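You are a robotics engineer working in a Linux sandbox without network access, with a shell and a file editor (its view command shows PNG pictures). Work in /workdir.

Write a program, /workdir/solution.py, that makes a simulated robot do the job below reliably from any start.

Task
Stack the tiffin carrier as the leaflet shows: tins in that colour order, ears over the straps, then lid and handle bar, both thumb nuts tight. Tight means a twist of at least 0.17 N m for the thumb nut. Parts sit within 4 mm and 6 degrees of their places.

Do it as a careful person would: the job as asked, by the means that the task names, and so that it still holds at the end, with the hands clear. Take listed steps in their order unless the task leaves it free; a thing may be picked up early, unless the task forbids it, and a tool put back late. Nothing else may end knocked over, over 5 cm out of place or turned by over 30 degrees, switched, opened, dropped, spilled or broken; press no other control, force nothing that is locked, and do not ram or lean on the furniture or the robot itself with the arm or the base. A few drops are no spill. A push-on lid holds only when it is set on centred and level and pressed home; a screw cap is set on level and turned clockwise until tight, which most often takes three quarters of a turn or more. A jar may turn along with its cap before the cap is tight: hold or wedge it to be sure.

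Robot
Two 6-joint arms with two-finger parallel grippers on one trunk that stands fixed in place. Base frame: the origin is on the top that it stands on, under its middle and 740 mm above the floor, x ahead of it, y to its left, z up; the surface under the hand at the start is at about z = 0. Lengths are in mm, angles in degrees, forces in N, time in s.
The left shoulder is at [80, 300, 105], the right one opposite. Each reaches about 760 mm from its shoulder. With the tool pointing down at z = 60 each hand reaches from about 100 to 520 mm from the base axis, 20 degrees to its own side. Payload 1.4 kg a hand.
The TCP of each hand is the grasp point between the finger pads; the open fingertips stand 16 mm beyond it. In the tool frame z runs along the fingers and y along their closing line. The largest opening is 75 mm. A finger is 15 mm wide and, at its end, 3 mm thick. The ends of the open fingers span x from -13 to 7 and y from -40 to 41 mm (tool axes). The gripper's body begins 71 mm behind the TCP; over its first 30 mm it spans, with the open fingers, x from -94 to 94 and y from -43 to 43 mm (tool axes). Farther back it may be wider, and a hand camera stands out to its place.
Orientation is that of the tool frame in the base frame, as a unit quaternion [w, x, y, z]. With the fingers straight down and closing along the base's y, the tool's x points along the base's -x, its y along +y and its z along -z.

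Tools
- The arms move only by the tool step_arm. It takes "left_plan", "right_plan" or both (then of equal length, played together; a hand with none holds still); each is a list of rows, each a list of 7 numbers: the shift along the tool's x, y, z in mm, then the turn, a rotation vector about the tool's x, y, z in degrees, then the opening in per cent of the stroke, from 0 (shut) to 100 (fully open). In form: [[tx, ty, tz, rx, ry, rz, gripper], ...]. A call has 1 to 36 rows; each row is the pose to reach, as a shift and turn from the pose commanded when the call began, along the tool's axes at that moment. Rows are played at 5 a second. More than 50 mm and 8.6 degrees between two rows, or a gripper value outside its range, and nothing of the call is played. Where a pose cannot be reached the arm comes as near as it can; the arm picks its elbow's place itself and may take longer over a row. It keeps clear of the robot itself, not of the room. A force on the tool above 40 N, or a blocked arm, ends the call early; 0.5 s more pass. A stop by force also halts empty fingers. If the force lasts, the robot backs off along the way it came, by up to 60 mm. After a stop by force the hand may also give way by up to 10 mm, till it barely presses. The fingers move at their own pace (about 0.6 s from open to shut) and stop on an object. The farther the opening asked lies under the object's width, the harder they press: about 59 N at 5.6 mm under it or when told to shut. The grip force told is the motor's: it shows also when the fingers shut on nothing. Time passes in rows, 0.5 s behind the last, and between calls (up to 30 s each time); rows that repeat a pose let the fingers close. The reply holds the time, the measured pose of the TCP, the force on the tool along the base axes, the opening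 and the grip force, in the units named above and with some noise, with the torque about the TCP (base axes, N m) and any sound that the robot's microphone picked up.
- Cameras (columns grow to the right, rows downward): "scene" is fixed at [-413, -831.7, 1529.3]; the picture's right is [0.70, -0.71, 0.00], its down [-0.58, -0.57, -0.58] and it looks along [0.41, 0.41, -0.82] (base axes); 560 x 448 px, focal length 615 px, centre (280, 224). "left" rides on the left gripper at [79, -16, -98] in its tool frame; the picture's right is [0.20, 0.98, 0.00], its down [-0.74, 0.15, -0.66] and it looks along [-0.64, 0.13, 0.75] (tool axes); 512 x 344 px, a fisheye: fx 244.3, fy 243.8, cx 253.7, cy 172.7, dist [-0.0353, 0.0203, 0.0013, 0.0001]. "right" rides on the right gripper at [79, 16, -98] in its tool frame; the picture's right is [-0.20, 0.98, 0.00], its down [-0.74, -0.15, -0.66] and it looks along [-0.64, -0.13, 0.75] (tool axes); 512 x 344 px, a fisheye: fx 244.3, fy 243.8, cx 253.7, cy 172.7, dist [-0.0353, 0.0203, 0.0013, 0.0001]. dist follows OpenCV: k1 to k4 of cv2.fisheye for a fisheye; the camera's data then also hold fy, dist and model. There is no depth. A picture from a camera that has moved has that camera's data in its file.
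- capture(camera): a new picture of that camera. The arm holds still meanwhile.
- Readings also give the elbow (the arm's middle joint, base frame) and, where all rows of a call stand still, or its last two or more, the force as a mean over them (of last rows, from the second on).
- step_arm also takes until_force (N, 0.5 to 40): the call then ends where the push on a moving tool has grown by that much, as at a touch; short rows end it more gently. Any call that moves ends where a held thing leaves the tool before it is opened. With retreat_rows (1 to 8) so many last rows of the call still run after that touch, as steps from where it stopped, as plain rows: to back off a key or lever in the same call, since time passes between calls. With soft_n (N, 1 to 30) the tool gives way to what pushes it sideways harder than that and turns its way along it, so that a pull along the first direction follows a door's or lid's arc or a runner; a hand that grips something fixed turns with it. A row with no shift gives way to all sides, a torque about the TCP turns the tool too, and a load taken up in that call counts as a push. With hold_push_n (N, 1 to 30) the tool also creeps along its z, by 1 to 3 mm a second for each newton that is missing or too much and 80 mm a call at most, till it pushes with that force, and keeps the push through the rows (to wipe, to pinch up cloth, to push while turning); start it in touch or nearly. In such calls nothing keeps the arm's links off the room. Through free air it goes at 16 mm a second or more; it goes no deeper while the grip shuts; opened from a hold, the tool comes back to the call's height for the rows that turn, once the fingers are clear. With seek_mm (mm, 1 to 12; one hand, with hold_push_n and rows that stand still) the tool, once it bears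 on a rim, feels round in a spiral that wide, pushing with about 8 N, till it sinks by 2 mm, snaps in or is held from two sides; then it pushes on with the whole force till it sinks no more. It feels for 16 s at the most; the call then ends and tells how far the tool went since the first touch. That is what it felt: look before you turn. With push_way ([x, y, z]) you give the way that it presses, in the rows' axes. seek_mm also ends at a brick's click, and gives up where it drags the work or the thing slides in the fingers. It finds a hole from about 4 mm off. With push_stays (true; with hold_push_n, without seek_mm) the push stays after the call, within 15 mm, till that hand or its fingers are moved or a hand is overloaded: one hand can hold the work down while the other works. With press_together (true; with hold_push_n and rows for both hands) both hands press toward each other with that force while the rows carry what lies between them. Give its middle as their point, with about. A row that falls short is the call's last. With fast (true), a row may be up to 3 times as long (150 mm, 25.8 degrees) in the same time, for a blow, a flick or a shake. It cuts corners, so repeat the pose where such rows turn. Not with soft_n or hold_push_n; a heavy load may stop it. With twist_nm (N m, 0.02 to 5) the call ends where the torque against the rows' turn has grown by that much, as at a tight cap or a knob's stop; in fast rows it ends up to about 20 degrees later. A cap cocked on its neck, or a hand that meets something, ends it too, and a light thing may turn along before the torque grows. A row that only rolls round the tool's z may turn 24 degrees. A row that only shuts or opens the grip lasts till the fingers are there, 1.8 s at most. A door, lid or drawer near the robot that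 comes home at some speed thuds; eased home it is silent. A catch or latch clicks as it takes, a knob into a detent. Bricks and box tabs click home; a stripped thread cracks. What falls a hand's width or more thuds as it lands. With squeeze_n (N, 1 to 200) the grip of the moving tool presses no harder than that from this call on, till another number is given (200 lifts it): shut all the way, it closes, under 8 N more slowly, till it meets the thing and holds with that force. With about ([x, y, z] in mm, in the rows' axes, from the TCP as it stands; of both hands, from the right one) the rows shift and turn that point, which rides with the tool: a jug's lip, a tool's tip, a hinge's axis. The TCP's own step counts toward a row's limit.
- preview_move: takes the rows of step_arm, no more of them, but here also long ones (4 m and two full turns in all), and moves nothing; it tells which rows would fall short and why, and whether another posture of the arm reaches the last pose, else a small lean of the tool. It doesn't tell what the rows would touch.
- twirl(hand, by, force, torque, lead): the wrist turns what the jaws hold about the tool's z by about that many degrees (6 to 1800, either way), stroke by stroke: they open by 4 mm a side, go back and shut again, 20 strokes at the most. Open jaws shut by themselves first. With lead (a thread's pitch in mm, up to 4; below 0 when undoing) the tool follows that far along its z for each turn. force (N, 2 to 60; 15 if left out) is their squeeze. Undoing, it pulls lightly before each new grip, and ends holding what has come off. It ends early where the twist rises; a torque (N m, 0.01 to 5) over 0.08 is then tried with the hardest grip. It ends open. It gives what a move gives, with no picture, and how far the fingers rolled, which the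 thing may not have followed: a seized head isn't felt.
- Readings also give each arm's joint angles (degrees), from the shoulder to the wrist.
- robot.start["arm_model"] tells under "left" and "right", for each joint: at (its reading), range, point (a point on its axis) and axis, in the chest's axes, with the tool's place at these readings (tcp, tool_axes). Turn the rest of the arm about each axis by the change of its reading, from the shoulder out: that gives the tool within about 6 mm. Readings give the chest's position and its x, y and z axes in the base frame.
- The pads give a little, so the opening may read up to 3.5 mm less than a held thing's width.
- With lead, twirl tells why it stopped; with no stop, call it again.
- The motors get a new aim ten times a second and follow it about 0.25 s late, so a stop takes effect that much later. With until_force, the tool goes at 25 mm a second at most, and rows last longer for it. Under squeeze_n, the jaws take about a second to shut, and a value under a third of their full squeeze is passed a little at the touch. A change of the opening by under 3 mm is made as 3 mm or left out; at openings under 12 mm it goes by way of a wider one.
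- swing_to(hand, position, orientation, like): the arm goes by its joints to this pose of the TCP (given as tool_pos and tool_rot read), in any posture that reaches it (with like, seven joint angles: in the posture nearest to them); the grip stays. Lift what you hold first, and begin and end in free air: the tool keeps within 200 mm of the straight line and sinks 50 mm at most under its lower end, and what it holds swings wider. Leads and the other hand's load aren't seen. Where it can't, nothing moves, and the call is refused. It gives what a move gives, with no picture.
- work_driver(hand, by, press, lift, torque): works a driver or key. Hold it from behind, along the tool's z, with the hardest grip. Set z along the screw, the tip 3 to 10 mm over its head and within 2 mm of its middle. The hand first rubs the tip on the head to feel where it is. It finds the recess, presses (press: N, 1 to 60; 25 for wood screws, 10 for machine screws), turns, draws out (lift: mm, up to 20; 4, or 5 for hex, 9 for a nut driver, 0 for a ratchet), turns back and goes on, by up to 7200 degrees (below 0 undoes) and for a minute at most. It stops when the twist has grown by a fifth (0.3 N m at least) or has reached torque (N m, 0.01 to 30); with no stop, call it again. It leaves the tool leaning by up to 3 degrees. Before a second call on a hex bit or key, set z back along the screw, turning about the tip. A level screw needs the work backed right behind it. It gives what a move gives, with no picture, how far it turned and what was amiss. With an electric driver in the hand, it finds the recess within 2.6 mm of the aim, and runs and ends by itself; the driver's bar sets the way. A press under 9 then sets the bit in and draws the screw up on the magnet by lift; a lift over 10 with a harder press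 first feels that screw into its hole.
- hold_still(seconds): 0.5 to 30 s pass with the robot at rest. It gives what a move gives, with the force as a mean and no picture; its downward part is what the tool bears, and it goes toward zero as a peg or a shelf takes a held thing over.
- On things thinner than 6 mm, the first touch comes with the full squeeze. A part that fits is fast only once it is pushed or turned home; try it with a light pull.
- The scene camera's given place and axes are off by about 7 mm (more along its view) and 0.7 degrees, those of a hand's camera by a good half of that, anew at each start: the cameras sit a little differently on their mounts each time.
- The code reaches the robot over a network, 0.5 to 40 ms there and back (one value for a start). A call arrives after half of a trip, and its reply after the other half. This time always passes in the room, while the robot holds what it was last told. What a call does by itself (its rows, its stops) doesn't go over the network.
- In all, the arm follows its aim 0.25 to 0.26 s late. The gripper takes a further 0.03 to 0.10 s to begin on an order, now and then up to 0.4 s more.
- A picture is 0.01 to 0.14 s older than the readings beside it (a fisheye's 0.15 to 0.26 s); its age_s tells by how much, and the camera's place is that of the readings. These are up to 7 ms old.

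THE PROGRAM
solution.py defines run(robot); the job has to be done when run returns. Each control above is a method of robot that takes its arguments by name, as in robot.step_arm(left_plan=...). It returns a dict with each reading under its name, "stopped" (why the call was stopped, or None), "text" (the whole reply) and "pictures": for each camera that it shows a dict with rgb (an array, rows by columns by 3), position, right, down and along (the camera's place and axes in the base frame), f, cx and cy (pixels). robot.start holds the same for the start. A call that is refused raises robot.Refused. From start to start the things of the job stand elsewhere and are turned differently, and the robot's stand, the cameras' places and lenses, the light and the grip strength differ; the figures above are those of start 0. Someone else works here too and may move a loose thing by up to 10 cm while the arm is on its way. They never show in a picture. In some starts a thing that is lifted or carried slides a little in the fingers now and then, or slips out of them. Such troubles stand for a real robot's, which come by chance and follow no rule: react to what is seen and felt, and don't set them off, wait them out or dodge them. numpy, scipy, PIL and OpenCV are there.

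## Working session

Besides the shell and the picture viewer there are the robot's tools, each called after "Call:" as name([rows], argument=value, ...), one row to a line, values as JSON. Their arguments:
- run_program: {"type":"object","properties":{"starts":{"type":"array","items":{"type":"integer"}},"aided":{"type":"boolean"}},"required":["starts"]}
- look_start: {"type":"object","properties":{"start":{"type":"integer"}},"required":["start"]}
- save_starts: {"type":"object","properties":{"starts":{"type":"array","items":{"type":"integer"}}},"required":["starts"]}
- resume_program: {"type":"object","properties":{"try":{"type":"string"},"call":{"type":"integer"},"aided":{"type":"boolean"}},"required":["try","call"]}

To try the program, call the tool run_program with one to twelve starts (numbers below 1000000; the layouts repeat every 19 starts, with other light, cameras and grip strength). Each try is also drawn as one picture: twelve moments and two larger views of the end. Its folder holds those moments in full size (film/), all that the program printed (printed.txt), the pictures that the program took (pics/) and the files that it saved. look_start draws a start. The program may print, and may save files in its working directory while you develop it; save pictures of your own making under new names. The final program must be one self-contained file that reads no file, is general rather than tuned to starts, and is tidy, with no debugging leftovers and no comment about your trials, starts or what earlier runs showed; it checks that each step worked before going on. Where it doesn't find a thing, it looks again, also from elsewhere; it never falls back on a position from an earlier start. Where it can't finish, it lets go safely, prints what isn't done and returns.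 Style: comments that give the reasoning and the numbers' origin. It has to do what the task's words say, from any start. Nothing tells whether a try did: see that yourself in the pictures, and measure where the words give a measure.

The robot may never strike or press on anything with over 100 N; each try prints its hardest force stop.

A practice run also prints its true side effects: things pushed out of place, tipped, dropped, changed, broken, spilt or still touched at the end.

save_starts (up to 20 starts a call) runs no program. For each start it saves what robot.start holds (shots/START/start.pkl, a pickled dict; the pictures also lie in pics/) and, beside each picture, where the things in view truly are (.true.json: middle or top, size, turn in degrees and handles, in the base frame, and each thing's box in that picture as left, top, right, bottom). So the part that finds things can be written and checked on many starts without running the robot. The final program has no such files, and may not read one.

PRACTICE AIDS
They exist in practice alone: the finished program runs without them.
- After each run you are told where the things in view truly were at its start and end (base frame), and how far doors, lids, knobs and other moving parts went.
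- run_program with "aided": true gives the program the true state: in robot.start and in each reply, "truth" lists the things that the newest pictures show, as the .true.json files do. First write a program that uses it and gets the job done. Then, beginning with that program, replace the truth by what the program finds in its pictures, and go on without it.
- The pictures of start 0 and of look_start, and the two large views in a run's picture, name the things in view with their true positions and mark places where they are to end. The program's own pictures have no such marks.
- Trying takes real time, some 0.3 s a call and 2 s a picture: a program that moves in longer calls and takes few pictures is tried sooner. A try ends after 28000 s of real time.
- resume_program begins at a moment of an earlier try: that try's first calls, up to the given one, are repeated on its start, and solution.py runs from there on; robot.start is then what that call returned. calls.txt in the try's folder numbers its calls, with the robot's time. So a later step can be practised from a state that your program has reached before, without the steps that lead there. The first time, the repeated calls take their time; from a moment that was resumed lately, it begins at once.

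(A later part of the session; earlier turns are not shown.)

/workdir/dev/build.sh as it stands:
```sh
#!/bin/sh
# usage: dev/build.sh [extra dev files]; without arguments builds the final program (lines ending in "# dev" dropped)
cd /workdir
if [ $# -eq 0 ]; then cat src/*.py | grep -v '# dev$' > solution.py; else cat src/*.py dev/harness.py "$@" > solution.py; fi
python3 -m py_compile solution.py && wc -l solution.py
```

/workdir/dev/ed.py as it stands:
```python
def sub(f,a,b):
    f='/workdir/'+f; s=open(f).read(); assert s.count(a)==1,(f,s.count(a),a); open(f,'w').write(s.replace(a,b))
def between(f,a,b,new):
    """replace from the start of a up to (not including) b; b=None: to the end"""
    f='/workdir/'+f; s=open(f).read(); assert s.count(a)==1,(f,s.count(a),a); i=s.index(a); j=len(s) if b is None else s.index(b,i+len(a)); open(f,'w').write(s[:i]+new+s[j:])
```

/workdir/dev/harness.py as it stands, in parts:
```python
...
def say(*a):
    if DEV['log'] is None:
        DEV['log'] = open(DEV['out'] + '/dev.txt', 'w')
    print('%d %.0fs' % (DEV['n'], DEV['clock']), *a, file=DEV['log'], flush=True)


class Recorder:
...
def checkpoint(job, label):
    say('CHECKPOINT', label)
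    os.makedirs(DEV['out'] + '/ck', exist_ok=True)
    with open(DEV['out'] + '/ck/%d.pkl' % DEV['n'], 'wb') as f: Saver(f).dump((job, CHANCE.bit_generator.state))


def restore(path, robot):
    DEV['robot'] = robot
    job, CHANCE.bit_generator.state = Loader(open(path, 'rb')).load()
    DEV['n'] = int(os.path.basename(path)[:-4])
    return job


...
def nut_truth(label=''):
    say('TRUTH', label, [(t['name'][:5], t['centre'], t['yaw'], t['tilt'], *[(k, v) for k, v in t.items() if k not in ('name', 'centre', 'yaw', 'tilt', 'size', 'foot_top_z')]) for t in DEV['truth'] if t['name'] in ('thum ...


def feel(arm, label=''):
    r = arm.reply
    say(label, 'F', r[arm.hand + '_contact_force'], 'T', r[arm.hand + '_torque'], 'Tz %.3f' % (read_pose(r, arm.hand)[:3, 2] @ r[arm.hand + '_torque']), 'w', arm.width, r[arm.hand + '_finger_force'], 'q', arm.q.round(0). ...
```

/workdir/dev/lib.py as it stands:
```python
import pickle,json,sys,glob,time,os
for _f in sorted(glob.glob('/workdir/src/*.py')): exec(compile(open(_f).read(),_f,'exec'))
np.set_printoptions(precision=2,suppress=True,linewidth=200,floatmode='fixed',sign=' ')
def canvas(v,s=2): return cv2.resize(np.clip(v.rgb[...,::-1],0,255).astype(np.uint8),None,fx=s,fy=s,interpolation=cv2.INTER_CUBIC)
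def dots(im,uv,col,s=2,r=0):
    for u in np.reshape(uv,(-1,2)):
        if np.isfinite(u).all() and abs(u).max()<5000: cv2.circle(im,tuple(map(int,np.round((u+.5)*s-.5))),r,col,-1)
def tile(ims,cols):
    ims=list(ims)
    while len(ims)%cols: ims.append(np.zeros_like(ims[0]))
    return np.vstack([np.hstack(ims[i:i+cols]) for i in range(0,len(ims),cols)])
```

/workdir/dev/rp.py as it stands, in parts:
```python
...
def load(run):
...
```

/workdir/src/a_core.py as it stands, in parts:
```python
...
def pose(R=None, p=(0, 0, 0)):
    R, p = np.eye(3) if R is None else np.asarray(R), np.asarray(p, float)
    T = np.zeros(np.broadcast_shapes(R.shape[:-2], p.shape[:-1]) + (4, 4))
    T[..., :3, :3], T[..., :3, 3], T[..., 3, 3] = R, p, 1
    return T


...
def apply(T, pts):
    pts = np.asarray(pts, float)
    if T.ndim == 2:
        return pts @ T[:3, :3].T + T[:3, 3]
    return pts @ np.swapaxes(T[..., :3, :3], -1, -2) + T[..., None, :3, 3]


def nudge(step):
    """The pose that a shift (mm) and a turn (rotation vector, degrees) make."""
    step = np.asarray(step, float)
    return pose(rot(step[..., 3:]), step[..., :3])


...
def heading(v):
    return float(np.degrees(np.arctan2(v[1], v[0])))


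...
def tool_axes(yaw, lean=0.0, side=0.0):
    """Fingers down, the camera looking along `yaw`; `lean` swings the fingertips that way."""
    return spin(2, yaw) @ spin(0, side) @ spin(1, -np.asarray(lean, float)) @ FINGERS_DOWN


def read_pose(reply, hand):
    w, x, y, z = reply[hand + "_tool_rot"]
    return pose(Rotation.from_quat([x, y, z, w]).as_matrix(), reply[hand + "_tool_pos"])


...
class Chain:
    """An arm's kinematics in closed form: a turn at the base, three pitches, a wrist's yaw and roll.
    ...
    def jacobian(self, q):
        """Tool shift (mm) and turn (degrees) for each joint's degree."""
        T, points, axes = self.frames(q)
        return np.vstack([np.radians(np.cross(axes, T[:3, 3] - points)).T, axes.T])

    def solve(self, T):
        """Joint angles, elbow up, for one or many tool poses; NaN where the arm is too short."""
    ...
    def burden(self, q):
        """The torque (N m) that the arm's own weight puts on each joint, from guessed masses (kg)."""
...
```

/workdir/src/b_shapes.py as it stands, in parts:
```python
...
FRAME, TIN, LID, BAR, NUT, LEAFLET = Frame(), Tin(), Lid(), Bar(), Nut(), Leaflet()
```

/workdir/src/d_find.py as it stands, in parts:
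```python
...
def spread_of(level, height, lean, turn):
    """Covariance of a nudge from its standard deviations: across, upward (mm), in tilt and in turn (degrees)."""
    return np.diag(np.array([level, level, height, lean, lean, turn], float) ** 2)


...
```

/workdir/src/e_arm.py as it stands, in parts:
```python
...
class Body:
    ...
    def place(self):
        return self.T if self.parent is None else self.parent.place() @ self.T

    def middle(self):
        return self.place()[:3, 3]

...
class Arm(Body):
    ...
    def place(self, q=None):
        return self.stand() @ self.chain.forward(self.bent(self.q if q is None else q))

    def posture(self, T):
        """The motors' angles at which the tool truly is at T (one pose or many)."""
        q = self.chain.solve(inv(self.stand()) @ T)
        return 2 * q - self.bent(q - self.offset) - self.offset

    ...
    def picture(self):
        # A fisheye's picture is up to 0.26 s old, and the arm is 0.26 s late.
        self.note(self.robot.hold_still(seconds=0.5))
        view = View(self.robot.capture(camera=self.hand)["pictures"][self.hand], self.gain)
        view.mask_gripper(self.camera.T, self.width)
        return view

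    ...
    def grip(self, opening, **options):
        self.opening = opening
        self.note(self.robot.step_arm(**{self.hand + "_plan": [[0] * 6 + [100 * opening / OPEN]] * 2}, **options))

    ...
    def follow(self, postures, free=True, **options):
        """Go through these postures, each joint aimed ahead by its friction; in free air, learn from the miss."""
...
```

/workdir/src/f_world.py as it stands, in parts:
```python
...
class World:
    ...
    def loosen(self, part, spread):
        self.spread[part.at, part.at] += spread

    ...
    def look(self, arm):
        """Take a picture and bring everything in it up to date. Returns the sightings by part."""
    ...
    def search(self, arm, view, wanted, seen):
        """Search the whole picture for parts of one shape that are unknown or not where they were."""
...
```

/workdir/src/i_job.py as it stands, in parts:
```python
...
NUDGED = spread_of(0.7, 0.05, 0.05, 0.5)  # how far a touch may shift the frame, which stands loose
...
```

```bash
cd /workdir; grep -v -E " look |CHECKP" runs/020_start3/dev.txt | cut -c1-130
```

```text
564 0s [-68.57   0.32 168.03]
567 546s TRUTH z 168.1 [('handl', [404.0, -133.0, 179.0], 21.0, 0), ('thumb', [340.0, -159.0, 174.0], -92.0, 0)]
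568 549s shut F [-2.2, 0.2, 0.7] T [0.02, -0.06, 0.03] Tz -0.053 w 24.1 10.8 q [ 19   5  -5 -10  25  64] 
569 553s end  F [-1.5, -3.1, -0.1] T [0.09, 0.06, 0.06] Tz -0.037 w 23.9 10.2 q [ 33   5  -4 -11 -24 -53] 
569 553s     lag [ 0.18  0.56 -0.64  0.62 -0.85 -0.67]
573 558s TRUTH z 167.9 [('handl', [404.0, -134.0, 179.0], 21.0, 0), ('thumb', [340.0, -159.0, 174.0], 162.0, 0)]
574 560s shut F [-2.0, 0.1, 0.2] T [0.0, -0.07, 0.02] Tz -0.049 w 24.1 5.3 q [ 19   5  -5 -10  25  64] 
575 564s end  F [-3.6, -3.4, -0.2] T [0.12, -0.08, 0.09] Tz -0.017 w 24.1 6.0 q [ 33   5  -4 -11 -24 -53] 
575 564s     lag [ 0.36  0.40 -0.38  0.39 -0.97 -0.96]
579 569s TRUTH z 167.4 [('handl', [404.0, -134.0, 179.0], 21.0, 0), ('thumb', [340.0, -159.0, 174.0], 51.0, 0)]
580 572s shut F [-2.3, 0.9, -0.3] T [0.0, -0.09, -0.05] Tz 0.005 w 23.6 11.0 q [ 19   6  -5 -10  25  64] 
581 576s end  F [-4.0, -3.7, 0.2] T [0.16, -0.05, 0.1] Tz -0.020 w 22.8 7.5 q [ 33   5  -4 -11 -24 -53] 
581 576s     lag [ 0.16  0.30 -0.19 -0.02 -1.11 -0.54]
585 582s TRUTH z 167.2 [('handl', [405.0, -134.0, 179.0], 21.0, 0), ('thumb', [340.0, -159.0, 174.0], -51.0, 0)]
586 584s shut F [-1.1, 1.8, 0.2] T [-0.13, -0.06, -0.05] Tz 0.018 w 24.3 8.3 q [ 19   6  -5 -10  25  64] 
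587 587s end  F [-1.6, -1.5, -0.3] T [0.01, 0.01, 0.03] Tz -0.026 w 24.3 7.8 q [ 32   5  -4 -11 -24 -53] 
587 587s     lag [ 0.31  0.56 -0.52  0.63 -0.74 -0.52]
591 593s TRUTH z 166.9 [('handl', [405.0, -134.0, 179.0], 22.0, 0), ('thumb', [340.0, -160.0, 173.0], -159.0, 0)]
592 595s shut F [-1.0, 1.5, 0.1] T [-0.03, -0.04, 0.0] Tz -0.018 w 23.4 10.7 q [ 19   5  -4 -10  24  64] 
593 599s end  F [-3.6, -3.3, -0.3] T [0.06, -0.02, 0.04] Tz -0.010 w 23.0 9.2 q [ 33   5  -5 -11 -24 -53] 
593 599s     lag [ 0.25  0.01  0.08 -0.20 -1.20 -0.71]
597 605s TRUTH z 166.6 [('handl', [405.0, -134.0, 179.0], 22.0, 0), ('thumb', [340.0, -160.0, 173.0], 87.0, 0)]
598 607s shut F [-2.7, 0.2, -0.8] T [-0.05, -0.02, -0.06] Tz 0.045 w 24.3 6.5 q [ 19   6  -5 -10  25  64] 
599 610s end  F [-3.1, -3.0, -0.9] T [0.12, -0.03, 0.06] Tz -0.003 w 24.1 5.9 q [ 33   5  -4 -11 -24 -53] 
599 610s     lag [ 0.15  0.23 -0.13  0.06 -0.97 -0.82]
603 616s TRUTH z 166.3 [('handl', [405.0, -134.0, 179.0], 22.0, 0), ('thumb', [341.0, -160.0, 173.0], -18.0, 0)]
604 618s shut F [-2.6, -1.3, -0.3] T [0.01, -0.01, 0.02] Tz -0.022 w 24.3 5.5 q [ 19   6  -4 -10  25  64] 
605 621s end  F [-2.3, -3.4, -0.5] T [0.17, 0.0, 0.05] Tz 0.015 w 24.3 5.4 q [ 32   5  -4 -11 -24 -53] 
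605 621s     lag [ 0.18  0.23 -0.26  0.05 -1.02 -0.68]
609 627s TRUTH z 165.9 [('handl', [405.0, -134.0, 179.0], 22.0, 0), ('thumb', [341.0, -160.0, 173.0], -128.0, 0)]
610 630s shut F [-2.7, 1.2, -0.6] T [-0.09, -0.04, -0.06] Tz 0.036 w 23.4 10.3 q [ 19   6  -5 -10  25  65] 
611 633s end  F [-2.8, -2.7, -0.4] T [0.15, -0.07, 0.07] Tz 0.008 w 22.8 7.8 q [ 32   5  -4 -12 -24 -53] 
611 633s     lag [ 0.22  0.59 -0.54  0.42 -1.27 -0.90]
615 639s TRUTH z 165.7 [('handl', [405.0, -134.0, 179.0], 22.0, 0), ('thumb', [341.0, -161.0, 172.0], 129.0, 0)]
616 641s shut F [-2.9, -0.2, -0.1] T [-0.02, -0.01, -0.02] Tz 0.013 w 24.3 8.2 q [ 19   5  -4 -11  24  64] 
617 645s end  F [-1.0, -1.9, 0.7] T [0.1, 0.0, 0.1] Tz -0.055 w 24.3 8.1 q [ 32   5  -4 -12 -24 -52] 
617 645s     lag [ 0.26  0.46 -0.45  0.30 -1.43 -0.88]
621 650s TRUTH z 165.6 [('handl', [405.0, -134.0, 179.0], 22.0, 0), ('thumb', [341.0, -161.0, 172.0], 21.0, 0)]
622 653s shut F [-1.2, 0.0, -1.0] T [0.04, 0.0, 0.01] Tz -0.009 w 23.4 11.0 q [ 19   6  -5 -10  25  65] 
623 657s end  F [-4.1, -3.1, -0.5] T [0.1, -0.06, 0.1] Tz -0.039 w 23.0 8.7 q [ 32   5  -4 -11 -24 -53] 
623 657s     lag [ 0.10  0.18 -0.08 -0.10 -0.98 -0.58]
627 662s TRUTH z 165.3 [('handl', [405.0, -134.0, 179.0], 22.0, 0), ('thumb', [341.0, -161.0, 172.0], -94.0, 0)]
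628 664s shut F [-1.4, -0.5, 0.0] T [-0.03, 0.0, 0.0] Tz -0.000 w 24.3 7.6 q [ 19   6  -4 -11  24  65] 
629 668s end  F [-2.7, -2.7, 0.5] T [0.02, 0.06, 0.04] Tz -0.044 w 24.3 6.7 q [ 32   5  -3 -12 -24 -53] 
629 668s     lag [ 0.18  0.52 -0.61  0.44 -1.18 -0.62]
633 674s TRUTH z 165.0 [('handl', [405.0, -134.0, 179.0], 22.0, 0), ('thumb', [341.0, -161.0, 172.0], 159.0, 0)]
634 676s shut F [-1.9, 1.1, 0.6] T [0.03, -0.07, 0.04] Tz -0.067 w 23.6 11.2 q [ 19   6  -5 -10  25  65] 
635 680s end  F [-2.8, -2.1, -0.5] T [0.02, 0.05, 0.08] Tz -0.077 w 23.4 9.6 q [ 32   5  -3 -12 -24 -53] 
635 680s     lag [ 0.21  0.59 -0.50  0.43 -0.99 -0.63]
639 686s TRUTH z 164.7 [('handl', [405.0, -135.0, 179.0], 23.0, 0), ('thumb', [342.0, -162.0, 171.0], 46.0, 0)]
640 688s shut F [-0.6, -0.2, 0.6] T [-0.02, 0.03, 0.01] Tz 0.004 w 23.9 11.4 q [ 18   6  -4 -11  25  65] 
641 692s end  F [-2.1, -2.9, 0.2] T [0.08, 0.03, 0.01] Tz 0.012 w 23.0 5.8 q [ 32   5  -3 -12 -24 -52] 
641 692s     lag [ 0.25  0.54 -0.45  0.30 -1.35 -0.88]
645 697s TRUTH z 164.6 [('handl', [406.0, -135.0, 179.0], 23.0, 0), ('thumb', [342.0, -162.0, 171.0], -50.0, 0)]
646 700s shut F [-1.0, 0.0, 0.3] T [-0.03, 0.07, -0.02] Tz 0.049 w 24.5 6.4 q [ 18   6  -4 -10  25  65] 
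647 703s end  F [-2.4, -2.2, 0.1] T [0.16, 0.0, 0.09] Tz -0.024 w 24.3 7.4 q [ 32   5  -3 -12 -24 -52] 
647 703s     lag [ 0.30  0.58 -0.58  0.50 -1.25 -0.73]
```

```bash
cd /workdir
python3 - <<'E'
exec(open('/workdir/dev/ed.py').read())
open('/workdir/dev/y4.py','w').write('''
def run(robot):
    robot = Recorder(robot)
    job = restore(open('/workdir/dev/resume.txt').read().strip(), robot)
    world, arm = job.world, job.right
    nut = next(n for n in world.nuts if n.parent)
    try:
        radial = heading(nut.middle() - arm.chain.base)
        z = nut.T[2, 3]
        def at(a):
            axes = tool_axes(radial + a, 28)
            return pose(axes, apply(world.frame.place(), [job.seat[0, 3], 0, z]) + NUT.MIDDLE - axes @ [1, 0, 12])
        for k in range(8):
            arm.grip(0, squeeze_n=8); feel(arm, 'shut')
            arm.follow(arm.posture(at(np.linspace(55, -55, 15)[1:])), free=False); feel(arm, 'end ')
            say('    lag', (arm.chain.solve(arm.sent) - arm.q))
            arm.grip(36)
            arm.follow(arm.posture(at(np.linspace(-50, 55, 15))), free=False)
            world.loosen(nut, spread_of(0.1, 1, 0.1, 0)); world.loosen(world.frame, NUDGED); world.look(arm); z = nut.T[2, 3]
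            nut_truth('z %.1f' % z)
            checkpoint(job, 'open')
    except Exception:
        say(traceback.format_exc()[-600:])
''')
E
echo /workdir/runs/020_start3/ck/645.pkl > dev/resume.txt; dev/build.sh dev/y4.py
```

```text
1923 solution.py
```

Call:
resume_program(try="020_start3", call=645, aided=true)

```text
start 3: the program ran to its end; ended at 789 s after 48 calls; force stops 0; side effects: none; picture: runs/021_start3/film.png
truly, at the start (base frame, mm): tiffin carrier frame middle [404.0, -134.0, 86.0], turned -159.0 degrees; tiffin tin middle [410.0, -384.0, 31.0], turned 92.0 degrees; tiffin tin middle [251.0, 63.0, 31.0], turned -180.0 degrees; tiffin tin middle [411.0, 49.0, 31.0], turned -91.0 degrees; tiffin lid middle [232.0, -312.0, 22.0], turned 95.0 degrees; handle bar middle [339.0, 166.0, 30.0], turned -1.0 degrees; thumb nut middle [364.0, 258.0, 11.0], turned -27.0 degrees; thumb nut middle [430.0, 207.0, 15.0], turned -3.0 degrees; parts board middle [346.0, -338.0, 4.0], turned -90.0 degrees; parts board middle [338.0, 111.0, 4.0], turned -91.0 degrees; face towel middle [451.0, -558.0, 24.0], its own corners [[440.0, -492.0, 18.0], [481.0, -569.0, 3.0], [481.0, -497.0, 22.0], [351.0, -653.0, 4.0]], 24% lying open; tiffin carrier leaflet middle [626.0, -95.0, 133.0], turned -90.0 degrees
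truly, at the end (base frame, mm): tiffin carrier frame middle [406.0, -136.0, 86.0], turned -157.0 degrees; tiffin tin middle [406.0, -136.0, 31.0], turned -157.0 degrees; tiffin tin middle [407.0, -136.0, 72.0], turned -157.0 degrees; tiffin tin middle [407.0, -136.0, 113.0], turned -156.0 degrees; tiffin lid middle [407.0, -135.0, 143.0], turned 163.0 degrees; handle bar middle [406.0, -135.0, 179.0], turned 23.0 degrees; thumb nut middle [364.0, 258.0, 11.0], turned -27.0 degrees; thumb nut middle [343.0, -163.0, 170.0], turned -12.0 degrees; parts board middle [346.0, -338.0, 4.0], turned -90.0 degrees; tiffin carrier leaflet middle [626.0, -95.0, 133.0], turned -90.0 degrees; parts board middle [338.0, 111.0, 4.0], turned -91.0 degrees; face towel middle [451.0, -558.0, 24.0], its own corners [[440.0, -492.0, 18.0], [481.0, -569.0, 3.0], [481.0, -497.0, 22.0], [351.0, -653.0, 4.0]], 24% lying open
```

```bash
cd /workdir; grep -v -E " look |CHECKP" runs/021_start3/dev.txt | cut -c1-130
```

```text
646 699s shut F [-2.1, -0.3, 0.3] T [-0.04, 0.04, 0.01] Tz 0.009 w 24.5 7.2 q [ 18   6  -4 -10  25  65] 
647 703s end  F [-3.0, -1.8, 0.0] T [0.1, -0.01, 0.08] Tz -0.034 w 24.3 7.1 q [ 32   5  -3 -12 -24 -53] 
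647 703s     lag [ 0.32  0.51 -0.52  0.43 -1.28 -0.90]
651 708s TRUTH z 164.4 [('handl', [406.0, -135.0, 179.0], 23.0, 0), ('thumb', [342.0, -162.0, 171.0], -158.0, 0)]
652 711s shut F [-2.2, -0.3, -0.1] T [-0.05, -0.07, 0.01] Tz -0.040 w 23.6 10.5 q [ 18   6  -4 -11  25  64] 
653 714s end  F [-2.8, -2.9, -0.5] T [0.12, -0.03, 0.07] Tz -0.013 w 23.4 9.4 q [ 32   5  -4 -12 -24 -53] 
653 714s     lag [ 0.38  0.25 -0.33  0.31 -1.23 -0.92]
657 720s TRUTH z 164.3 [('handl', [406.0, -135.0, 179.0], 23.0, 0), ('thumb', [342.0, -162.0, 171.0], 89.0, 0)]
658 722s shut F [-1.7, 1.5, 0.0] T [-0.05, 0.03, 0.01] Tz 0.004 w 24.3 5.2 q [ 19   6  -4 -11  24  64] 
659 726s end  F [-3.4, -2.7, -1.1] T [0.16, -0.05, 0.09] Tz -0.012 w 22.8 9.0 q [ 32   5  -4 -12 -24 -53] 
659 726s     lag [ 0.06  0.47 -0.38  0.16 -1.17 -0.59]
663 732s TRUTH z 163.9 [('handl', [406.0, -135.0, 179.0], 23.0, 0), ('thumb', [342.0, -162.0, 171.0], -6.0, 0)]
664 734s shut F [-2.0, 0.5, 0.0] T [-0.05, -0.03, 0.01] Tz -0.022 w 24.3 7.6 q [ 18   6  -4 -11  24  64] 
665 737s end  F [0.0, -1.1, 0.2] T [0.02, 0.02, 0.07] Tz -0.061 w 24.3 7.6 q [ 32   5  -4 -12 -24 -53] 
665 737s     lag [ 0.20  0.24 -0.16  0.14 -1.27 -0.72]
669 743s TRUTH z 163.7 [('handl', [406.0, -135.0, 179.0], 23.0, 0), ('thumb', [343.0, -163.0, 170.0], -114.0, 0)]
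670 746s shut F [-1.0, 0.8, -1.0] T [-0.03, -0.05, 0.03] Tz -0.049 w 23.6 11.6 q [ 18   6  -4 -11  24  64] 
671 749s end  F [-0.8, -1.2, 1.4] T [0.02, 0.08, 0.06] Tz -0.067 w 23.2 9.3 q [ 32   5  -3 -12 -24 -53] 
671 749s     lag [ 0.18  0.44 -0.29  0.26 -1.22 -0.89]
675 755s TRUTH z 163.4 [('handl', [406.0, -135.0, 179.0], 23.0, 0), ('thumb', [343.0, -163.0, 170.0], 133.0, 0)]
676 757s shut F [-0.9, 0.8, -0.2] T [-0.08, 0.06, -0.03] Tz 0.053 w 24.3 6.5 q [ 18   6  -4 -11  25  65] 
677 761s end  F [-2.0, -2.8, 0.2] T [0.08, -0.08, 0.06] Tz -0.006 w 22.8 8.5 q [ 32   5  -3 -12 -24 -53] 
677 761s     lag [ 0.23  0.41 -0.25  0.13 -1.49 -0.77]
681 766s TRUTH z 163.3 [('handl', [406.0, -135.0, 179.0], 23.0, 0), ('thumb', [343.0, -163.0, 170.0], 38.0, 0)]
682 768s shut F [-0.9, 0.6, 0.2] T [-0.05, 0.08, -0.05] Tz 0.080 w 24.3 8.2 q [ 18   5  -3 -11  24  64] 
683 772s end  F [-1.6, -2.7, 0.0] T [0.07, -0.05, 0.04] Tz 0.002 w 22.8 9.2 q [ 32   5  -4 -12 -24 -52] 
683 772s     lag [ 0.22  0.05  0.03  0.11 -0.86 -0.99]
687 778s TRUTH z 163.2 [('handl', [406.0, -135.0, 179.0], 23.0, 0), ('thumb', [343.0, -163.0, 170.0], -5.0, 0)]
688 780s shut F [-1.6, 0.6, 0.0] T [-0.06, 0.0, -0.02] Tz 0.017 w 24.3 8.2 q [ 18   5  -4 -11  25  65] 
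689 784s end  F [-2.7, -3.5, 0.2] T [0.12, -0.01, 0.05] Tz -0.000 w 23.6 5.8 q [ 32   5  -3 -12 -24 -53] 
689 784s     lag [ 0.16  0.31 -0.34  0.18 -1.03 -0.53]
693 789s TRUTH z 163.2 [('handl', [406.0, -135.0, 179.0], 23.0, 0), ('thumb', [343.0, -163.0, 170.0], -12.0, 0)]
```

```bash
cd /workdir && python3 - <<'E'
exec(open('/workdir/dev/ed.py').read())
between('dev/y4.py','        for k in range(8):','    except Exception','''        arm.grip(0, squeeze_n=200); feel(arm, 'shut'); arm.picture(); nut_truth()
        for k, a in enumerate(np.arange(52, -56, -3.0)):
            arm.follow(arm.posture(at(np.array([a + 1.5, a]))), free=False); feel(arm, '%d' % a)
            say('    lag', (arm.chain.solve(arm.sent) - arm.q))
            if k % 3 == 2: arm.picture(); nut_truth()
        arm.grip(36); arm.picture(); nut_truth()
''')
E
echo /workdir/runs/021_start3/ck/693.pkl > dev/resume.txt; dev/build.sh dev/y4.py
```

```text
1920 solution.py
```

Call:
resume_program(try="021_start3", call=693, aided=true)

```text
start 3: the program ran to its end; ended at 839 s after 66 calls; force stops 0; side effects: tiffin nut1 is still touched; picture: runs/022_start3/film.png
truly, at the start (base frame, mm): tiffin carrier frame middle [404.0, -134.0, 86.0], turned -159.0 degrees; tiffin tin middle [410.0, -384.0, 31.0], turned 92.0 degrees; tiffin tin middle [251.0, 63.0, 31.0], turned -180.0 degrees; tiffin tin middle [411.0, 49.0, 31.0], turned -91.0 degrees; tiffin lid middle [232.0, -312.0, 22.0], turned 95.0 degrees; handle bar middle [339.0, 166.0, 30.0], turned -1.0 degrees; thumb nut middle [364.0, 258.0, 11.0], turned -27.0 degrees; thumb nut middle [430.0, 207.0, 15.0], turned -3.0 degrees; parts board middle [346.0, -338.0, 4.0], turned -90.0 degrees; parts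 board middle [338.0, 111.0, 4.0], turned -91.0 degrees; face towel middle [451.0, -558.0, 24.0], its own corners [[440.0, -492.0, 18.0], [481.0, -569.0, 3.0], [481.0, -497.0, 22.0], [351.0, -653.0, 4.0]], 24% lying open; tiffin carrier leaflet middle [626.0, -95.0, 133.0], turned -90.0 degrees
truly, at the end (base frame, mm): tiffin carrier frame middle [386.0, -222.0, 86.0], turned 117.0 degrees; tiffin tin middle [387.0, -222.0, 31.0], turned 117.0 degrees; tiffin tin middle [386.0, -223.0, 72.0], turned 117.0 degrees; tiffin tin middle [386.0, -223.0, 113.0], turned 117.0 degrees; tiffin lid middle [387.0, -223.0, 143.0], turned 76.0 degrees; handle bar middle [387.0, -222.0, 179.0], turned -63.0 degrees; thumb nut middle [364.0, 258.0, 11.0], turned -27.0 degrees; thumb nut middle [355.0, -161.0, 170.0], turned -117.0 degrees; parts board middle [336.0, -370.0, 4.0], turned -97.0 degrees; tiffin carrier leaflet middle [626.0, -95.0, 133.0], turned -90.0 degrees; parts board middle [338.0, 111.0, 4.0], turned -91.0 degrees; face towel middle [451.0, -558.0, 24.0], its own corners [[440.0, -492.0, 18.0], [481.0, -569.0, 3.0], [481.0, -497.0, 22.0], [351.0, -653.0, 4.0]], 24% lying open
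```

```bash
cd /workdir; grep -v -E " look |CHECKP" runs/022_start3/dev.txt | cut -d' ' -f3- | sed 's/ q \[.*\]//' | awk '/lag/{printf "%s\n",$0;next}/TRUTH|NOTE/{print;next}{printf "%s",$0}' | cut -c1-150
```

```text
shut F [-2.9, -0.3, 0.3] T [-0.04, -0.03, 0.03] Tz -0.041 w 23.8 52.7 TRUTH  [('handl', [406.0, -136.0, 179.0], 23.0, 0), ('thumb', [343.0, -164.0, 17
52 F [2.3, -0.5, 1.5] T [0.05, 0.21, 0.24] Tz -0.123 w 23.8 52.6     lag [-0.01 -1.08  1.13 -1.12 -0.77 -1.05]
49 F [3.9, 0.8, 2.9] T [-0.05, 0.1, 0.2] Tz -0.139 w 23.8 53.4     lag [-0.01 -0.80  0.71 -0.83 -1.27 -1.58]
46 F [1.8, -0.2, 1.7] T [-0.03, -0.26, 0.19] Tz -0.285 w 23.8 53.4     lag [ 0.07 -1.00  0.92 -0.93 -1.44 -2.06]
TRUTH  [('handl', [407.0, -136.0, 179.0], 20.0, 0), ('thumb', [342.0, -161.0, 170.0], -19.0, 0)]
43 F [1.8, 1.0, 2.1] T [-0.03, -0.09, 0.21] Tz -0.230 w 23.8 53.0     lag [-0.16 -1.11  0.92 -0.47 -1.70 -1.85]
40 F [1.8, 0.8, 0.2] T [0.02, -0.14, 0.26] Tz -0.290 w 23.8 53.2     lag [-0.14 -1.27  1.01 -0.40 -2.10 -2.46]
37 F [1.3, 1.9, 1.1] T [0.03, -0.19, 0.35] Tz -0.389 w 23.8 53.1     lag [-0.26 -1.21  0.80  0.31 -2.37 -2.07]
TRUTH  [('handl', [413.0, -138.0, 179.0], 14.0, 0), ('thumb', [346.0, -155.0, 170.0], -27.0, 0)]
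34 F [2.5, 2.0, 0.8] T [-0.14, -0.2, 0.26] Tz -0.339 w 23.8 52.8     lag [-0.16 -1.27  0.92  0.24 -2.63 -2.52]
31 F [2.2, 1.3, 1.5] T [-0.09, -0.25, 0.35] Tz -0.431 w 23.8 52.6     lag [-0.45 -1.47  1.03  0.48 -2.58 -2.48]
28 F [4.4, 2.3, -0.5] T [-0.12, 0.13, 0.3] Tz -0.246 w 23.8 53.0     lag [-0.73 -1.52  0.99  1.15 -2.09 -1.29]
TRUTH  [('handl', [417.0, -141.0, 179.0], 8.0, 0), ('thumb', [348.0, -151.0, 170.0], -36.0, 0)]
25 F [2.5, 2.6, -0.9] T [-0.09, 0.05, 0.29] Tz -0.262 w 23.8 52.8     lag [-0.40 -1.51  0.94  1.41 -2.55 -1.60]
22 F [3.8, 3.0, 0.7] T [-0.16, 0.03, 0.28] Tz -0.282 w 23.8 52.9     lag [-0.25 -1.33  0.82  1.18 -2.40 -2.16]
19 F [3.1, 0.5, 1.4] T [0.12, 0.04, 0.33] Tz -0.250 w 23.8 52.6     lag [-0.39 -1.29  0.80  1.13 -2.20 -2.02]
TRUTH  [('handl', [418.0, -153.0, 179.0], 0.0, 0), ('thumb', [349.0, -154.0, 170.0], -45.0, 0)]
16 F [3.6, 1.7, 0.8] T [-0.12, 0.12, 0.26] Tz -0.232 w 23.8 53.1     lag [-0.36 -1.17  0.60  1.66 -1.94 -1.39]
13 F [3.0, 2.7, -0.1] T [-0.08, -0.15, 0.27] Tz -0.313 w 23.8 52.7     lag [-0.30 -1.43  0.87  1.58 -2.10 -2.17]
10 F [4.7, 3.6, -0.5] T [-0.13, -0.12, 0.29] Tz -0.338 w 23.8 53.0     lag [-0.28 -1.51  0.93  1.87 -2.22 -2.21]
TRUTH  [('handl', [419.0, -161.0, 179.0], -7.0, 0), ('thumb', [350.0, -153.0, 170.0], -54.0, 0)]
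7 F [4.0, 2.7, -0.3] T [-0.01, -0.15, 0.21] Tz -0.231 w 23.8 53.3     lag [-0.28 -1.08  0.61  2.02 -1.59 -1.51]
4 F [1.9, 1.1, 0.2] T [-0.02, -0.06, 0.4] Tz -0.383 w 23.8 52.8     lag [-0.32 -1.30  0.57  2.07 -2.01 -2.33]
1 F [3.5, 2.0, -0.8] T [-0.24, -0.06, 0.25] Tz -0.328 w 23.8 53.3     lag [ 0.03 -1.13  0.63  2.54 -2.23 -2.54]
TRUTH  [('handl', [417.0, -172.0, 179.0], -15.0, 0), ('thumb', [350.0, -155.0, 170.0], -63.0, 0)]
-2 F [1.7, 1.5, 0.1] T [-0.07, -0.2, 0.36] Tz -0.390 w 23.8 52.3     lag [-0.06 -1.11  0.03  2.67 -1.94 -2.49]
-5 F [0.7, -0.1, -2.8] T [-0.11, -0.16, 0.35] Tz -0.386 w 23.8 52.3     lag [-0.00 -1.08 -0.15  2.45 -2.02 -2.49]
-8 F [0.9, -0.2, -0.7] T [-0.1, -0.03, 0.29] Tz -0.307 w 23.8 52.9     lag [-0.02 -0.89  0.33  2.57 -1.69 -2.33]
TRUTH  [('handl', [413.0, -183.0, 179.0], -23.0, 0), ('thumb', [349.0, -157.0, 170.0], -72.0, 0)]
-11 F [0.3, -0.3, -2.5] T [-0.1, 0.04, 0.3] Tz -0.308 w 23.8 52.0     lag [ 0.16 -0.70 -0.71  2.91 -1.65 -2.22]
-14 F [-2.7, -0.4, -3.7] T [-0.06, -0.25, 0.38] Tz -0.390 w 23.8 52.8     lag [ 0.35 -0.67 -0.58  2.53 -1.64 -2.66]
-17 F [0.9, -1.6, -3.8] T [-0.02, 0.08, 0.28] Tz -0.256 w 23.8 53.5     lag [ 0.10 -0.52 -0.70  2.98 -1.37 -2.27]
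TRUTH  [('handl', [411.0, -193.0, 179.0], -31.0, 0), ('thumb', [351.0, -158.0, 170.0], -81.0, 0)]
-20 F [0.9, -0.2, -2.8] T [-0.02, -0.03, 0.36] Tz -0.334 w 23.8 53.1     lag [ 0.36 -0.84 -0.27  3.02 -1.59 -2.51]
-23 F [-0.5, -1.8, 0.0] T [-0.05, -0.01, 0.44] Tz -0.418 w 23.8 53.5     lag [-0.01 -0.79  0.07  2.96 -1.06 -2.15]
-26 F [1.3, -0.9, 0.7] T [-0.04, 0.04, 0.36] Tz -0.340 w 23.8 52.8     lag [ 0.13 -0.35 -0.53  3.82 -1.25 -2.46]
TRUTH  [('handl', [409.0, -201.0, 179.0], -39.0, 1), ('thumb', [355.0, -158.0, 170.0], -90.0, 1)]
-29 F [0.1, 0.7, 0.6] T [-0.16, 0.05, 0.31] Tz -0.350 w 23.8 52.6     lag [ 0.20 -0.05 -0.60  2.62 -1.51 -2.54]
-32 F [1.2, -1.3, -0.3] T [-0.04, 0.1, 0.38] Tz -0.365 w 23.8 53.2     lag [ 0.22 -0.20 -0.43  3.00 -1.12 -2.58]
-35 F [1.2, -0.8, -0.3] T [-0.02, 0.11, 0.28] Tz -0.270 w 23.8 53.0     lag [ 0.14 -0.36 -0.15  2.97 -0.85 -2.37]
TRUTH  [('handl', [401.0, -208.0, 179.0], -47.0, 0), ('thumb', [354.0, -158.0, 170.0], -99.0, 0)]
-38 F [2.3, -1.7, 0.8] T [0.04, 0.1, 0.29] Tz -0.252 w 23.8 53.0     lag [ 0.13 -0.11 -0.55  3.59 -0.26 -1.84]
-41 F [1.2, -1.8, -0.3] T [-0.04, 0.12, 0.31] Tz -0.311 w 23.8 52.8     lag [ 0.07  0.30 -0.79  2.86 -0.74 -2.42]
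-44 F [2.7, -2.2, 0.0] T [-0.04, 0.14, 0.32] Tz -0.326 w 23.8 53.5     lag [ 0.13 -0.10 -0.36  2.87 -0.26 -1.97]
TRUTH  [('handl', [393.0, -217.0, 179.0], -55.0, 0), ('thumb', [354.0, -160.0, 170.0], -108.0, 0)]
-47 F [0.8, -2.0, -0.5] T [0.1, 0.12, 0.29] Tz -0.239 w 23.8 53.1     lag [ 0.19 -0.15 -0.40  3.22  0.16 -1.94]
-50 F [2.3, 0.1, 0.7] T [-0.06, 0.2, 0.27] Tz -0.308 w 23.8 52.6     lag [ 0.27 -0.14 -0.23  2.64 -0.57 -2.53]
-53 F [0.8, -3.9, -0.3] T [0.04, 0.15, 0.29] Tz -0.278 w 23.8 53.3     lag [ 0.20 -0.10 -0.32  2.83 -0.02 -2.07]
TRUTH  [('handl', [386.0, -222.0, 179.0], -63.0, 0), ('thumb', [354.0, -161.0, 170.0], -117.0, 0)]
TRUTH  [('handl', [387.0, -222.0, 179.0], -63.0, 0), ('thumb', [355.0, -161.0, 170.0], -117.0, 0)]
```

```bash
cd /workdir
cat > dev/t7.py <<'E'
exec(open('/workdir/dev/lib.py').read()); exec(open('/workdir/dev/rp.py').read())
def moves(run,hand='right'):
    calls=load(run); ch=Chain(load('013_start'+run.split('start')[1])[0][2] if 'arm_model' not in calls[0][2] else calls[0][2],hand)
    sent=None; q=ch.solve(read_pose(calls[0][2],hand)); out=[]
    for i,(n,k,r) in enumerate(calls):
        if n=='swing_to' and k['hand']==hand: sent=read_pose({hand+'_tool_pos':k['position'],hand+'_tool_rot':k['orientation']},hand)
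        if hand+'_tool_pos' not in r: continue
        q1=ch.solve(read_pose(r,hand))
        if n=='step_arm' and hand+'_plan' in k and sent is not None:
            c0=ch.solve(sent); sent=sent@nudge(k[hand+'_plan'][-1][:6])
            out.append((i,len(k[hand+'_plan']),q,c0,ch.solve(sent),q1))
        q=q1
    return out,ch
if __name__=='__main__':
    out,ch=moves('013_start3')
    for i,n,q,c0,c,q1 in out:
        if 362<=i<=387: print(i,n,(c-q),(q1-q))
E
export OMP_NUM_THREADS=1 OPENBLAS_NUM_THREADS=1; python3 dev/t7.py
```

```text
363 1 [ 0.02 -1.45  0.09 -1.39  0.90  0.27] [-0.04 -0.19  0.06 -0.34  0.05  0.02]
364 1 [ 0.03 -0.52  0.16 -0.53  0.93  0.21] [ 0.08  0.21 -0.26  0.28  0.03  0.05]
365 1 [-0.01 -0.53  0.21 -0.89  0.76 -0.04] [ 0.00  0.01 -0.03  0.03  0.00  0.00]
366 1 [-0.01 -0.52  0.22 -0.88  0.82 -0.04] [ 0.00  0.00  0.00  0.00  0.00  0.00]
367 1 [-0.01 -0.52  0.18 -0.89  0.88 -0.04] [ 0.00  0.00  0.00  0.00  0.00  0.00]
368 1 [-0.01 -0.52  0.14 -0.90  0.94 -0.04] [ 0.06  0.05 -0.07  0.00 -0.02 -0.05]
369 1 [-0.03 -0.52  0.26 -0.59  0.92  0.20] [ 0.02 -0.14  0.20 -0.17 -0.03 -0.02]
370 1 [-0.03 -0.52  0.20 -0.57  0.98  0.29] [ 0.00 -0.01  0.03 -0.03  0.00  0.00]
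371 1 [-0.03 -0.52  0.18 -0.58  1.04  0.30] [-0.01  0.12 -0.17  0.17  0.03  0.01]
372 1 [-0.03 -0.52  0.23 -0.71  1.07  0.26] [ 0.03 -0.11  0.16 -0.17 -0.03 -0.03]
373 1 [-0.04 -0.52  0.19 -0.54  0.66  0.42] [-0.29  0.02 -0.08  0.10 -0.03  0.07]
374 1 [ 0.09 -0.52  0.23 -0.67  1.19  0.09] [ 0.05 -0.00  0.09 -0.05  0.46 -0.03]
375 1 [-0.01 -0.52  0.19 -0.78  0.70  0.25] [-0.11  0.00  0.01 -0.02  0.16  0.08]
376 1 [ 0.01 -0.52  0.16 -0.70  0.76 -0.09] [ 0.08  0.00 -0.02  0.03 -0.14 -0.04]
377 1 [ 0.00 -0.52  0.11 -0.77  0.75  0.10] [ 0.05  0.02 -0.03 -0.00 -0.02 -0.04]
378 1 [-0.02 -0.52  0.09 -0.63  0.75  0.29] [ 0.02 -0.07  0.08 -0.02 -0.01 -0.02]
379 1 [-0.02 -0.52  0.16 -0.94  0.78  0.39] [-0.10 -0.12  0.18 -0.19  0.13  0.06]
380 1 [-0.01 -0.52  0.12 -0.72  0.73  0.08] [ 0.04 -0.03  0.04 -0.01 -0.02 -0.04]
381 1 [-0.02 -0.52  0.10 -0.83  0.73  0.25] [ 0.08  0.14 -0.20  0.17 -0.12 -0.04]
382 1 [-0.03 -0.52  0.15 -0.89  0.64  0.43] [-0.07  0.02 -0.05  0.04  0.03  0.07]
383 1 [-0.00 -0.52  0.18 -0.86  0.74  0.12] [ 0.04 -0.03  0.04 -0.01 -0.02 -0.04]
384 1 [-0.02 -0.52  0.15 -0.98  0.75  0.30] [-0.06  0.01  0.01 -0.01  0.02  0.05]
385 1 [ 0.00 -0.52  0.11 -0.95  0.89  0.06] [ 0.00  0.00  0.00  0.00  0.00  0.00]
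386 1 [ 0.00 -0.52  0.06 -0.96  0.95  0.06] [ 0.05  0.01 -0.03  0.02 -0.02 -0.05]
387 1 [-0.02 -0.52  0.17 -0.92  0.93  0.28] [ 0.02 -0.02  0.05 -0.03 -0.01 -0.02]
```

```bash
cd /workdir && cat > dev/t8.py <<'E'
__name__='x'
exec(open('/workdir/dev/t7.py').read())
import re
def data(run,hand='right'):
    calls=load(run); ch=Chain(calls[0][2],hand)
    held={}; 
    ev=[(int(l.split()[0]),l.split()[3] if 'closed' in l else None) for l in open(f'/workdir/runs/{run}/dev.txt') if ' closed ' in l or '  down ' in l]
    contact=[int(l.split()[0]) for l in open(f'/workdir/runs/{run}/dev.txt') if ' dipped ' in l]
    sent=None; q=ch.solve(read_pose(calls[0][2],hand)); out=[]
    for i,(n,k,r) in enumerate(calls):
        if n=='swing_to' and k['hand']==hand: sent=read_pose({hand+'_tool_pos':k['position'],hand+'_tool_rot':k['orientation']},hand)
        if hand+'_tool_pos' not in r: continue
        q1=ch.solve(read_pose(r,hand))
        if n=='step_arm' and hand+'_plan' in k and sent is not None:
            P=np.array(k[hand+'_plan'])[:,:6]; cs=ch.solve(sent@nudge(np.vstack([np.zeros(6),P]))); sent=sent@nudge(P[-1])
            e=[x for x in ev if x[0]<i and hand=='right']; h=e[-1][1] if e else None
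            touching=h and any(e[-1][0]<c<=i for c in contact)
            # where the joint would be before the last rows: direction by a play model
            z=q.copy(); s=np.zeros(6); run_=np.zeros(6)
            for c in cs[1:]:
                z1=np.clip(z,c-0.9,c+0.9); d=z1-z; run_=np.where(d*run_<0,d,run_+d); z=z1
            s=np.sign(run_)*(np.abs(run_)>0.6)*(np.abs(cs[-1]-z)>0.89)
            if not touching and np.abs(P).max()>0: out.append((i,h,s,cs[-1]-q1,q1))
        q=q1
    return out,ch
for run,hand in [('013_start0','right'),('013_start3','right'),('013_start7','right'),('012_start1','right'),('012_start1','left'),('012_start4','right'),('012_start4','left')]:
    out,ch=data(run,hand); print(run,hand,len(out))
    for j in range(6):
        X=[];y=[]
        for i,h,s,lag,q in out:
            if s[j]==0: continue
            b=ch.burden(q)[j]; lever=-np.degrees(ch.jacobian(q)[2,j])/1000
            X.append([s[j],s[j]*abs(b),b]+[lever*(h==k) for k in('tin','lid','handle')]); y.append(lag[j])
        X=np.array(X);y=np.array(y); w=np.linalg.solve(X.T@X+np.diag([.01,.05,.05,.01,.01,.01]),X.T@y)
        print('  j%d'%(j+1),len(y),w,'res %.2f'%np.std(y-X@w),'b %.1f..%.1f'%(X[:,2].min(),X[:,2].max()))
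E
export OMP_NUM_THREADS=1 OPENBLAS_NUM_THREADS=1; python3 dev/t8.py
```

```text
013_start0 right 243
  j1 16 [ 0.37  0.00  0.00  0.00  0.00  0.00] res 0.26 b 0.0..0.0
  j2 38 [ 0.34  0.05 -0.02 -0.88 -0.37 -1.43] res 0.27 b -1.2..12.6
  j3 40 [ 1.43 -0.17 -0.01 -2.26  0.48 -1.07] res 0.45 b 4.9..6.0
  j4 44 [ 1.22 -0.64 -0.14 -2.11 -2.65 -3.34] res 0.28 b 0.3..1.3
  j5 14 [ 0.47 -0.26  0.37 -0.45  0.02  0.22] res 0.20 b -0.2..0.2
  j6 16 [ 0.58  0.10 -0.10  0.02 -0.01  0.16] res 0.26 b -0.0..0.0
013_start3 right 187
  j1 17 [ 0.30  0.00  0.00  0.00  0.00  0.00] res 0.15 b 0.0..0.0
  j2 44 [ 0.32  0.05 -0.00 -1.44 -1.99 -2.59] res 0.29 b -1.1..12.5
  j3 42 [ 0.83 -0.05 -0.04 -0.59  1.54  6.39] res 0.56 b 5.0..5.9
  j4 54 [  0.79  -0.39  -0.14  -7.18  -7.56 -15.14] res 0.52 b 0.4..1.2
  j5 17 [ 0.51  0.89 -0.26 -0.27 -0.05 -0.09] res 0.14 b -0.3..0.2
  j6 19 [ 0.45  0.09 -0.09 -0.05  0.04  0.02] res 0.26 b -0.0..0.0
013_start7 right 194
  j1 17 [ 0.34  0.00  0.00  0.00  0.00  0.00] res 0.18 b 0.0..0.0
  j2 34 [ 0.31  0.07  0.00 -1.36 -0.69 -0.16] res 0.21 b -1.1..11.7
  j3 43 [ 0.98 -0.06 -0.04 -0.75 -0.29 -2.98] res 0.32 b 4.9..6.0
  j4 43 [ 0.50  0.17  0.06 -6.97 -1.46 -1.31] res 0.29 b 0.3..1.3
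  j5 18 [ 0.42 -0.03  0.06  0.98  0.08  0.02] res 0.24 b -0.3..0.2
  j6 17 [ 0.49  0.18 -0.08  0.11  0.02  0.02] res 0.26 b -0.0..0.0
012_start1 right 11
  j1 10 [ 0.28  0.00  0.00  0.00  0.00  0.00] res 0.18 b 0.0..0.0
  j2 11 [ 0.26  0.05  0.02  0.00  0.00  0.00] res 0.13 b 0.9..9.4
  j3 10 [-0.95  0.26 -0.01  0.00  0.00  0.00] res 0.18 b 4.8..5.7
  j4 9 [ 0.54  0.07  0.01  0.00  0.00  0.00] res 0.17 b 0.0..1.3
  j5 10 [ 0.57 -0.42  0.41  0.00  0.00  0.00] res 0.16 b -0.1..0.3
  j6 8 [ 0.34 -0.01 -0.14  0.00  0.00  0.00] res 0.16 b -0.0..0.0
012_start1 left 16
  j1 15 [ 0.39  0.00  0.00  0.00  0.00  0.00] res 0.51 b 0.0..0.0
  j2 16 [ 0.38  0.08 -0.00  0.00  0.00  0.00] res 0.36 b 1.2..9.7
  j3 16 [ 2.35 -0.33 -0.02  0.00  0.00  0.00] res 0.41 b 4.5..5.8
  j4 16 [ 1.17 -0.88 -0.08  0.00  0.00  0.00] res 0.82 b -0.3..1.3
  j5 15 [ 0.66 -0.85 -0.33  0.00  0.00  0.00] res 0.41 b -0.2..0.3
  j6 15 [ 0.38 -0.10 -0.14  0.00  0.00  0.00] res 0.28 b -0.0..0.0
012_start4 right 6
  j1 5 [ 0.19  0.00  0.00  0.00  0.00  0.00] res 0.18 b 0.0..0.0
  j2 6 [ 0.17  0.12 -0.03  0.00  0.00  0.00] res 0.12 b 1.1..5.5
  j3 6 [-0.25  0.15 -0.02  0.00  0.00  0.00] res 0.22 b 5.2..5.7
  j4 6 [ 0.48 -0.07 -0.04  0.00  0.00  0.00] res 0.21 b 1.0..1.3
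  j5 5 [ 0.46  0.04 -0.36  0.00  0.00  0.00] res 0.20 b -0.1..0.1
  j6 5 [ 0.45  0.06  0.03  0.00  0.00  0.00] res 0.10 b -0.0..0.0
012_start4 left 16
  j1 14 [ 0.27  0.00  0.00  0.00  0.00  0.00] res 0.13 b 0.0..0.0
  j2 15 [ 0.17  0.07 -0.00  0.00  0.00  0.00] res 0.24 b 2.4..9.3
  j3 14 [-0.15  0.11 -0.01  0.00  0.00  0.00] res 0.21 b 4.7..5.7
  j4 13 [ 0.59  0.03  0.00  0.00  0.00  0.00] res 0.12 b -0.0..1.3
  j5 14 [ 0.59 -0.38 -0.06  0.00  0.00  0.00] res 0.12 b -0.2..0.2
  j6 14 [ 0.45  0.14 -0.15  0.00  0.00  0.00] res 0.22 b -0.0..0.0
```

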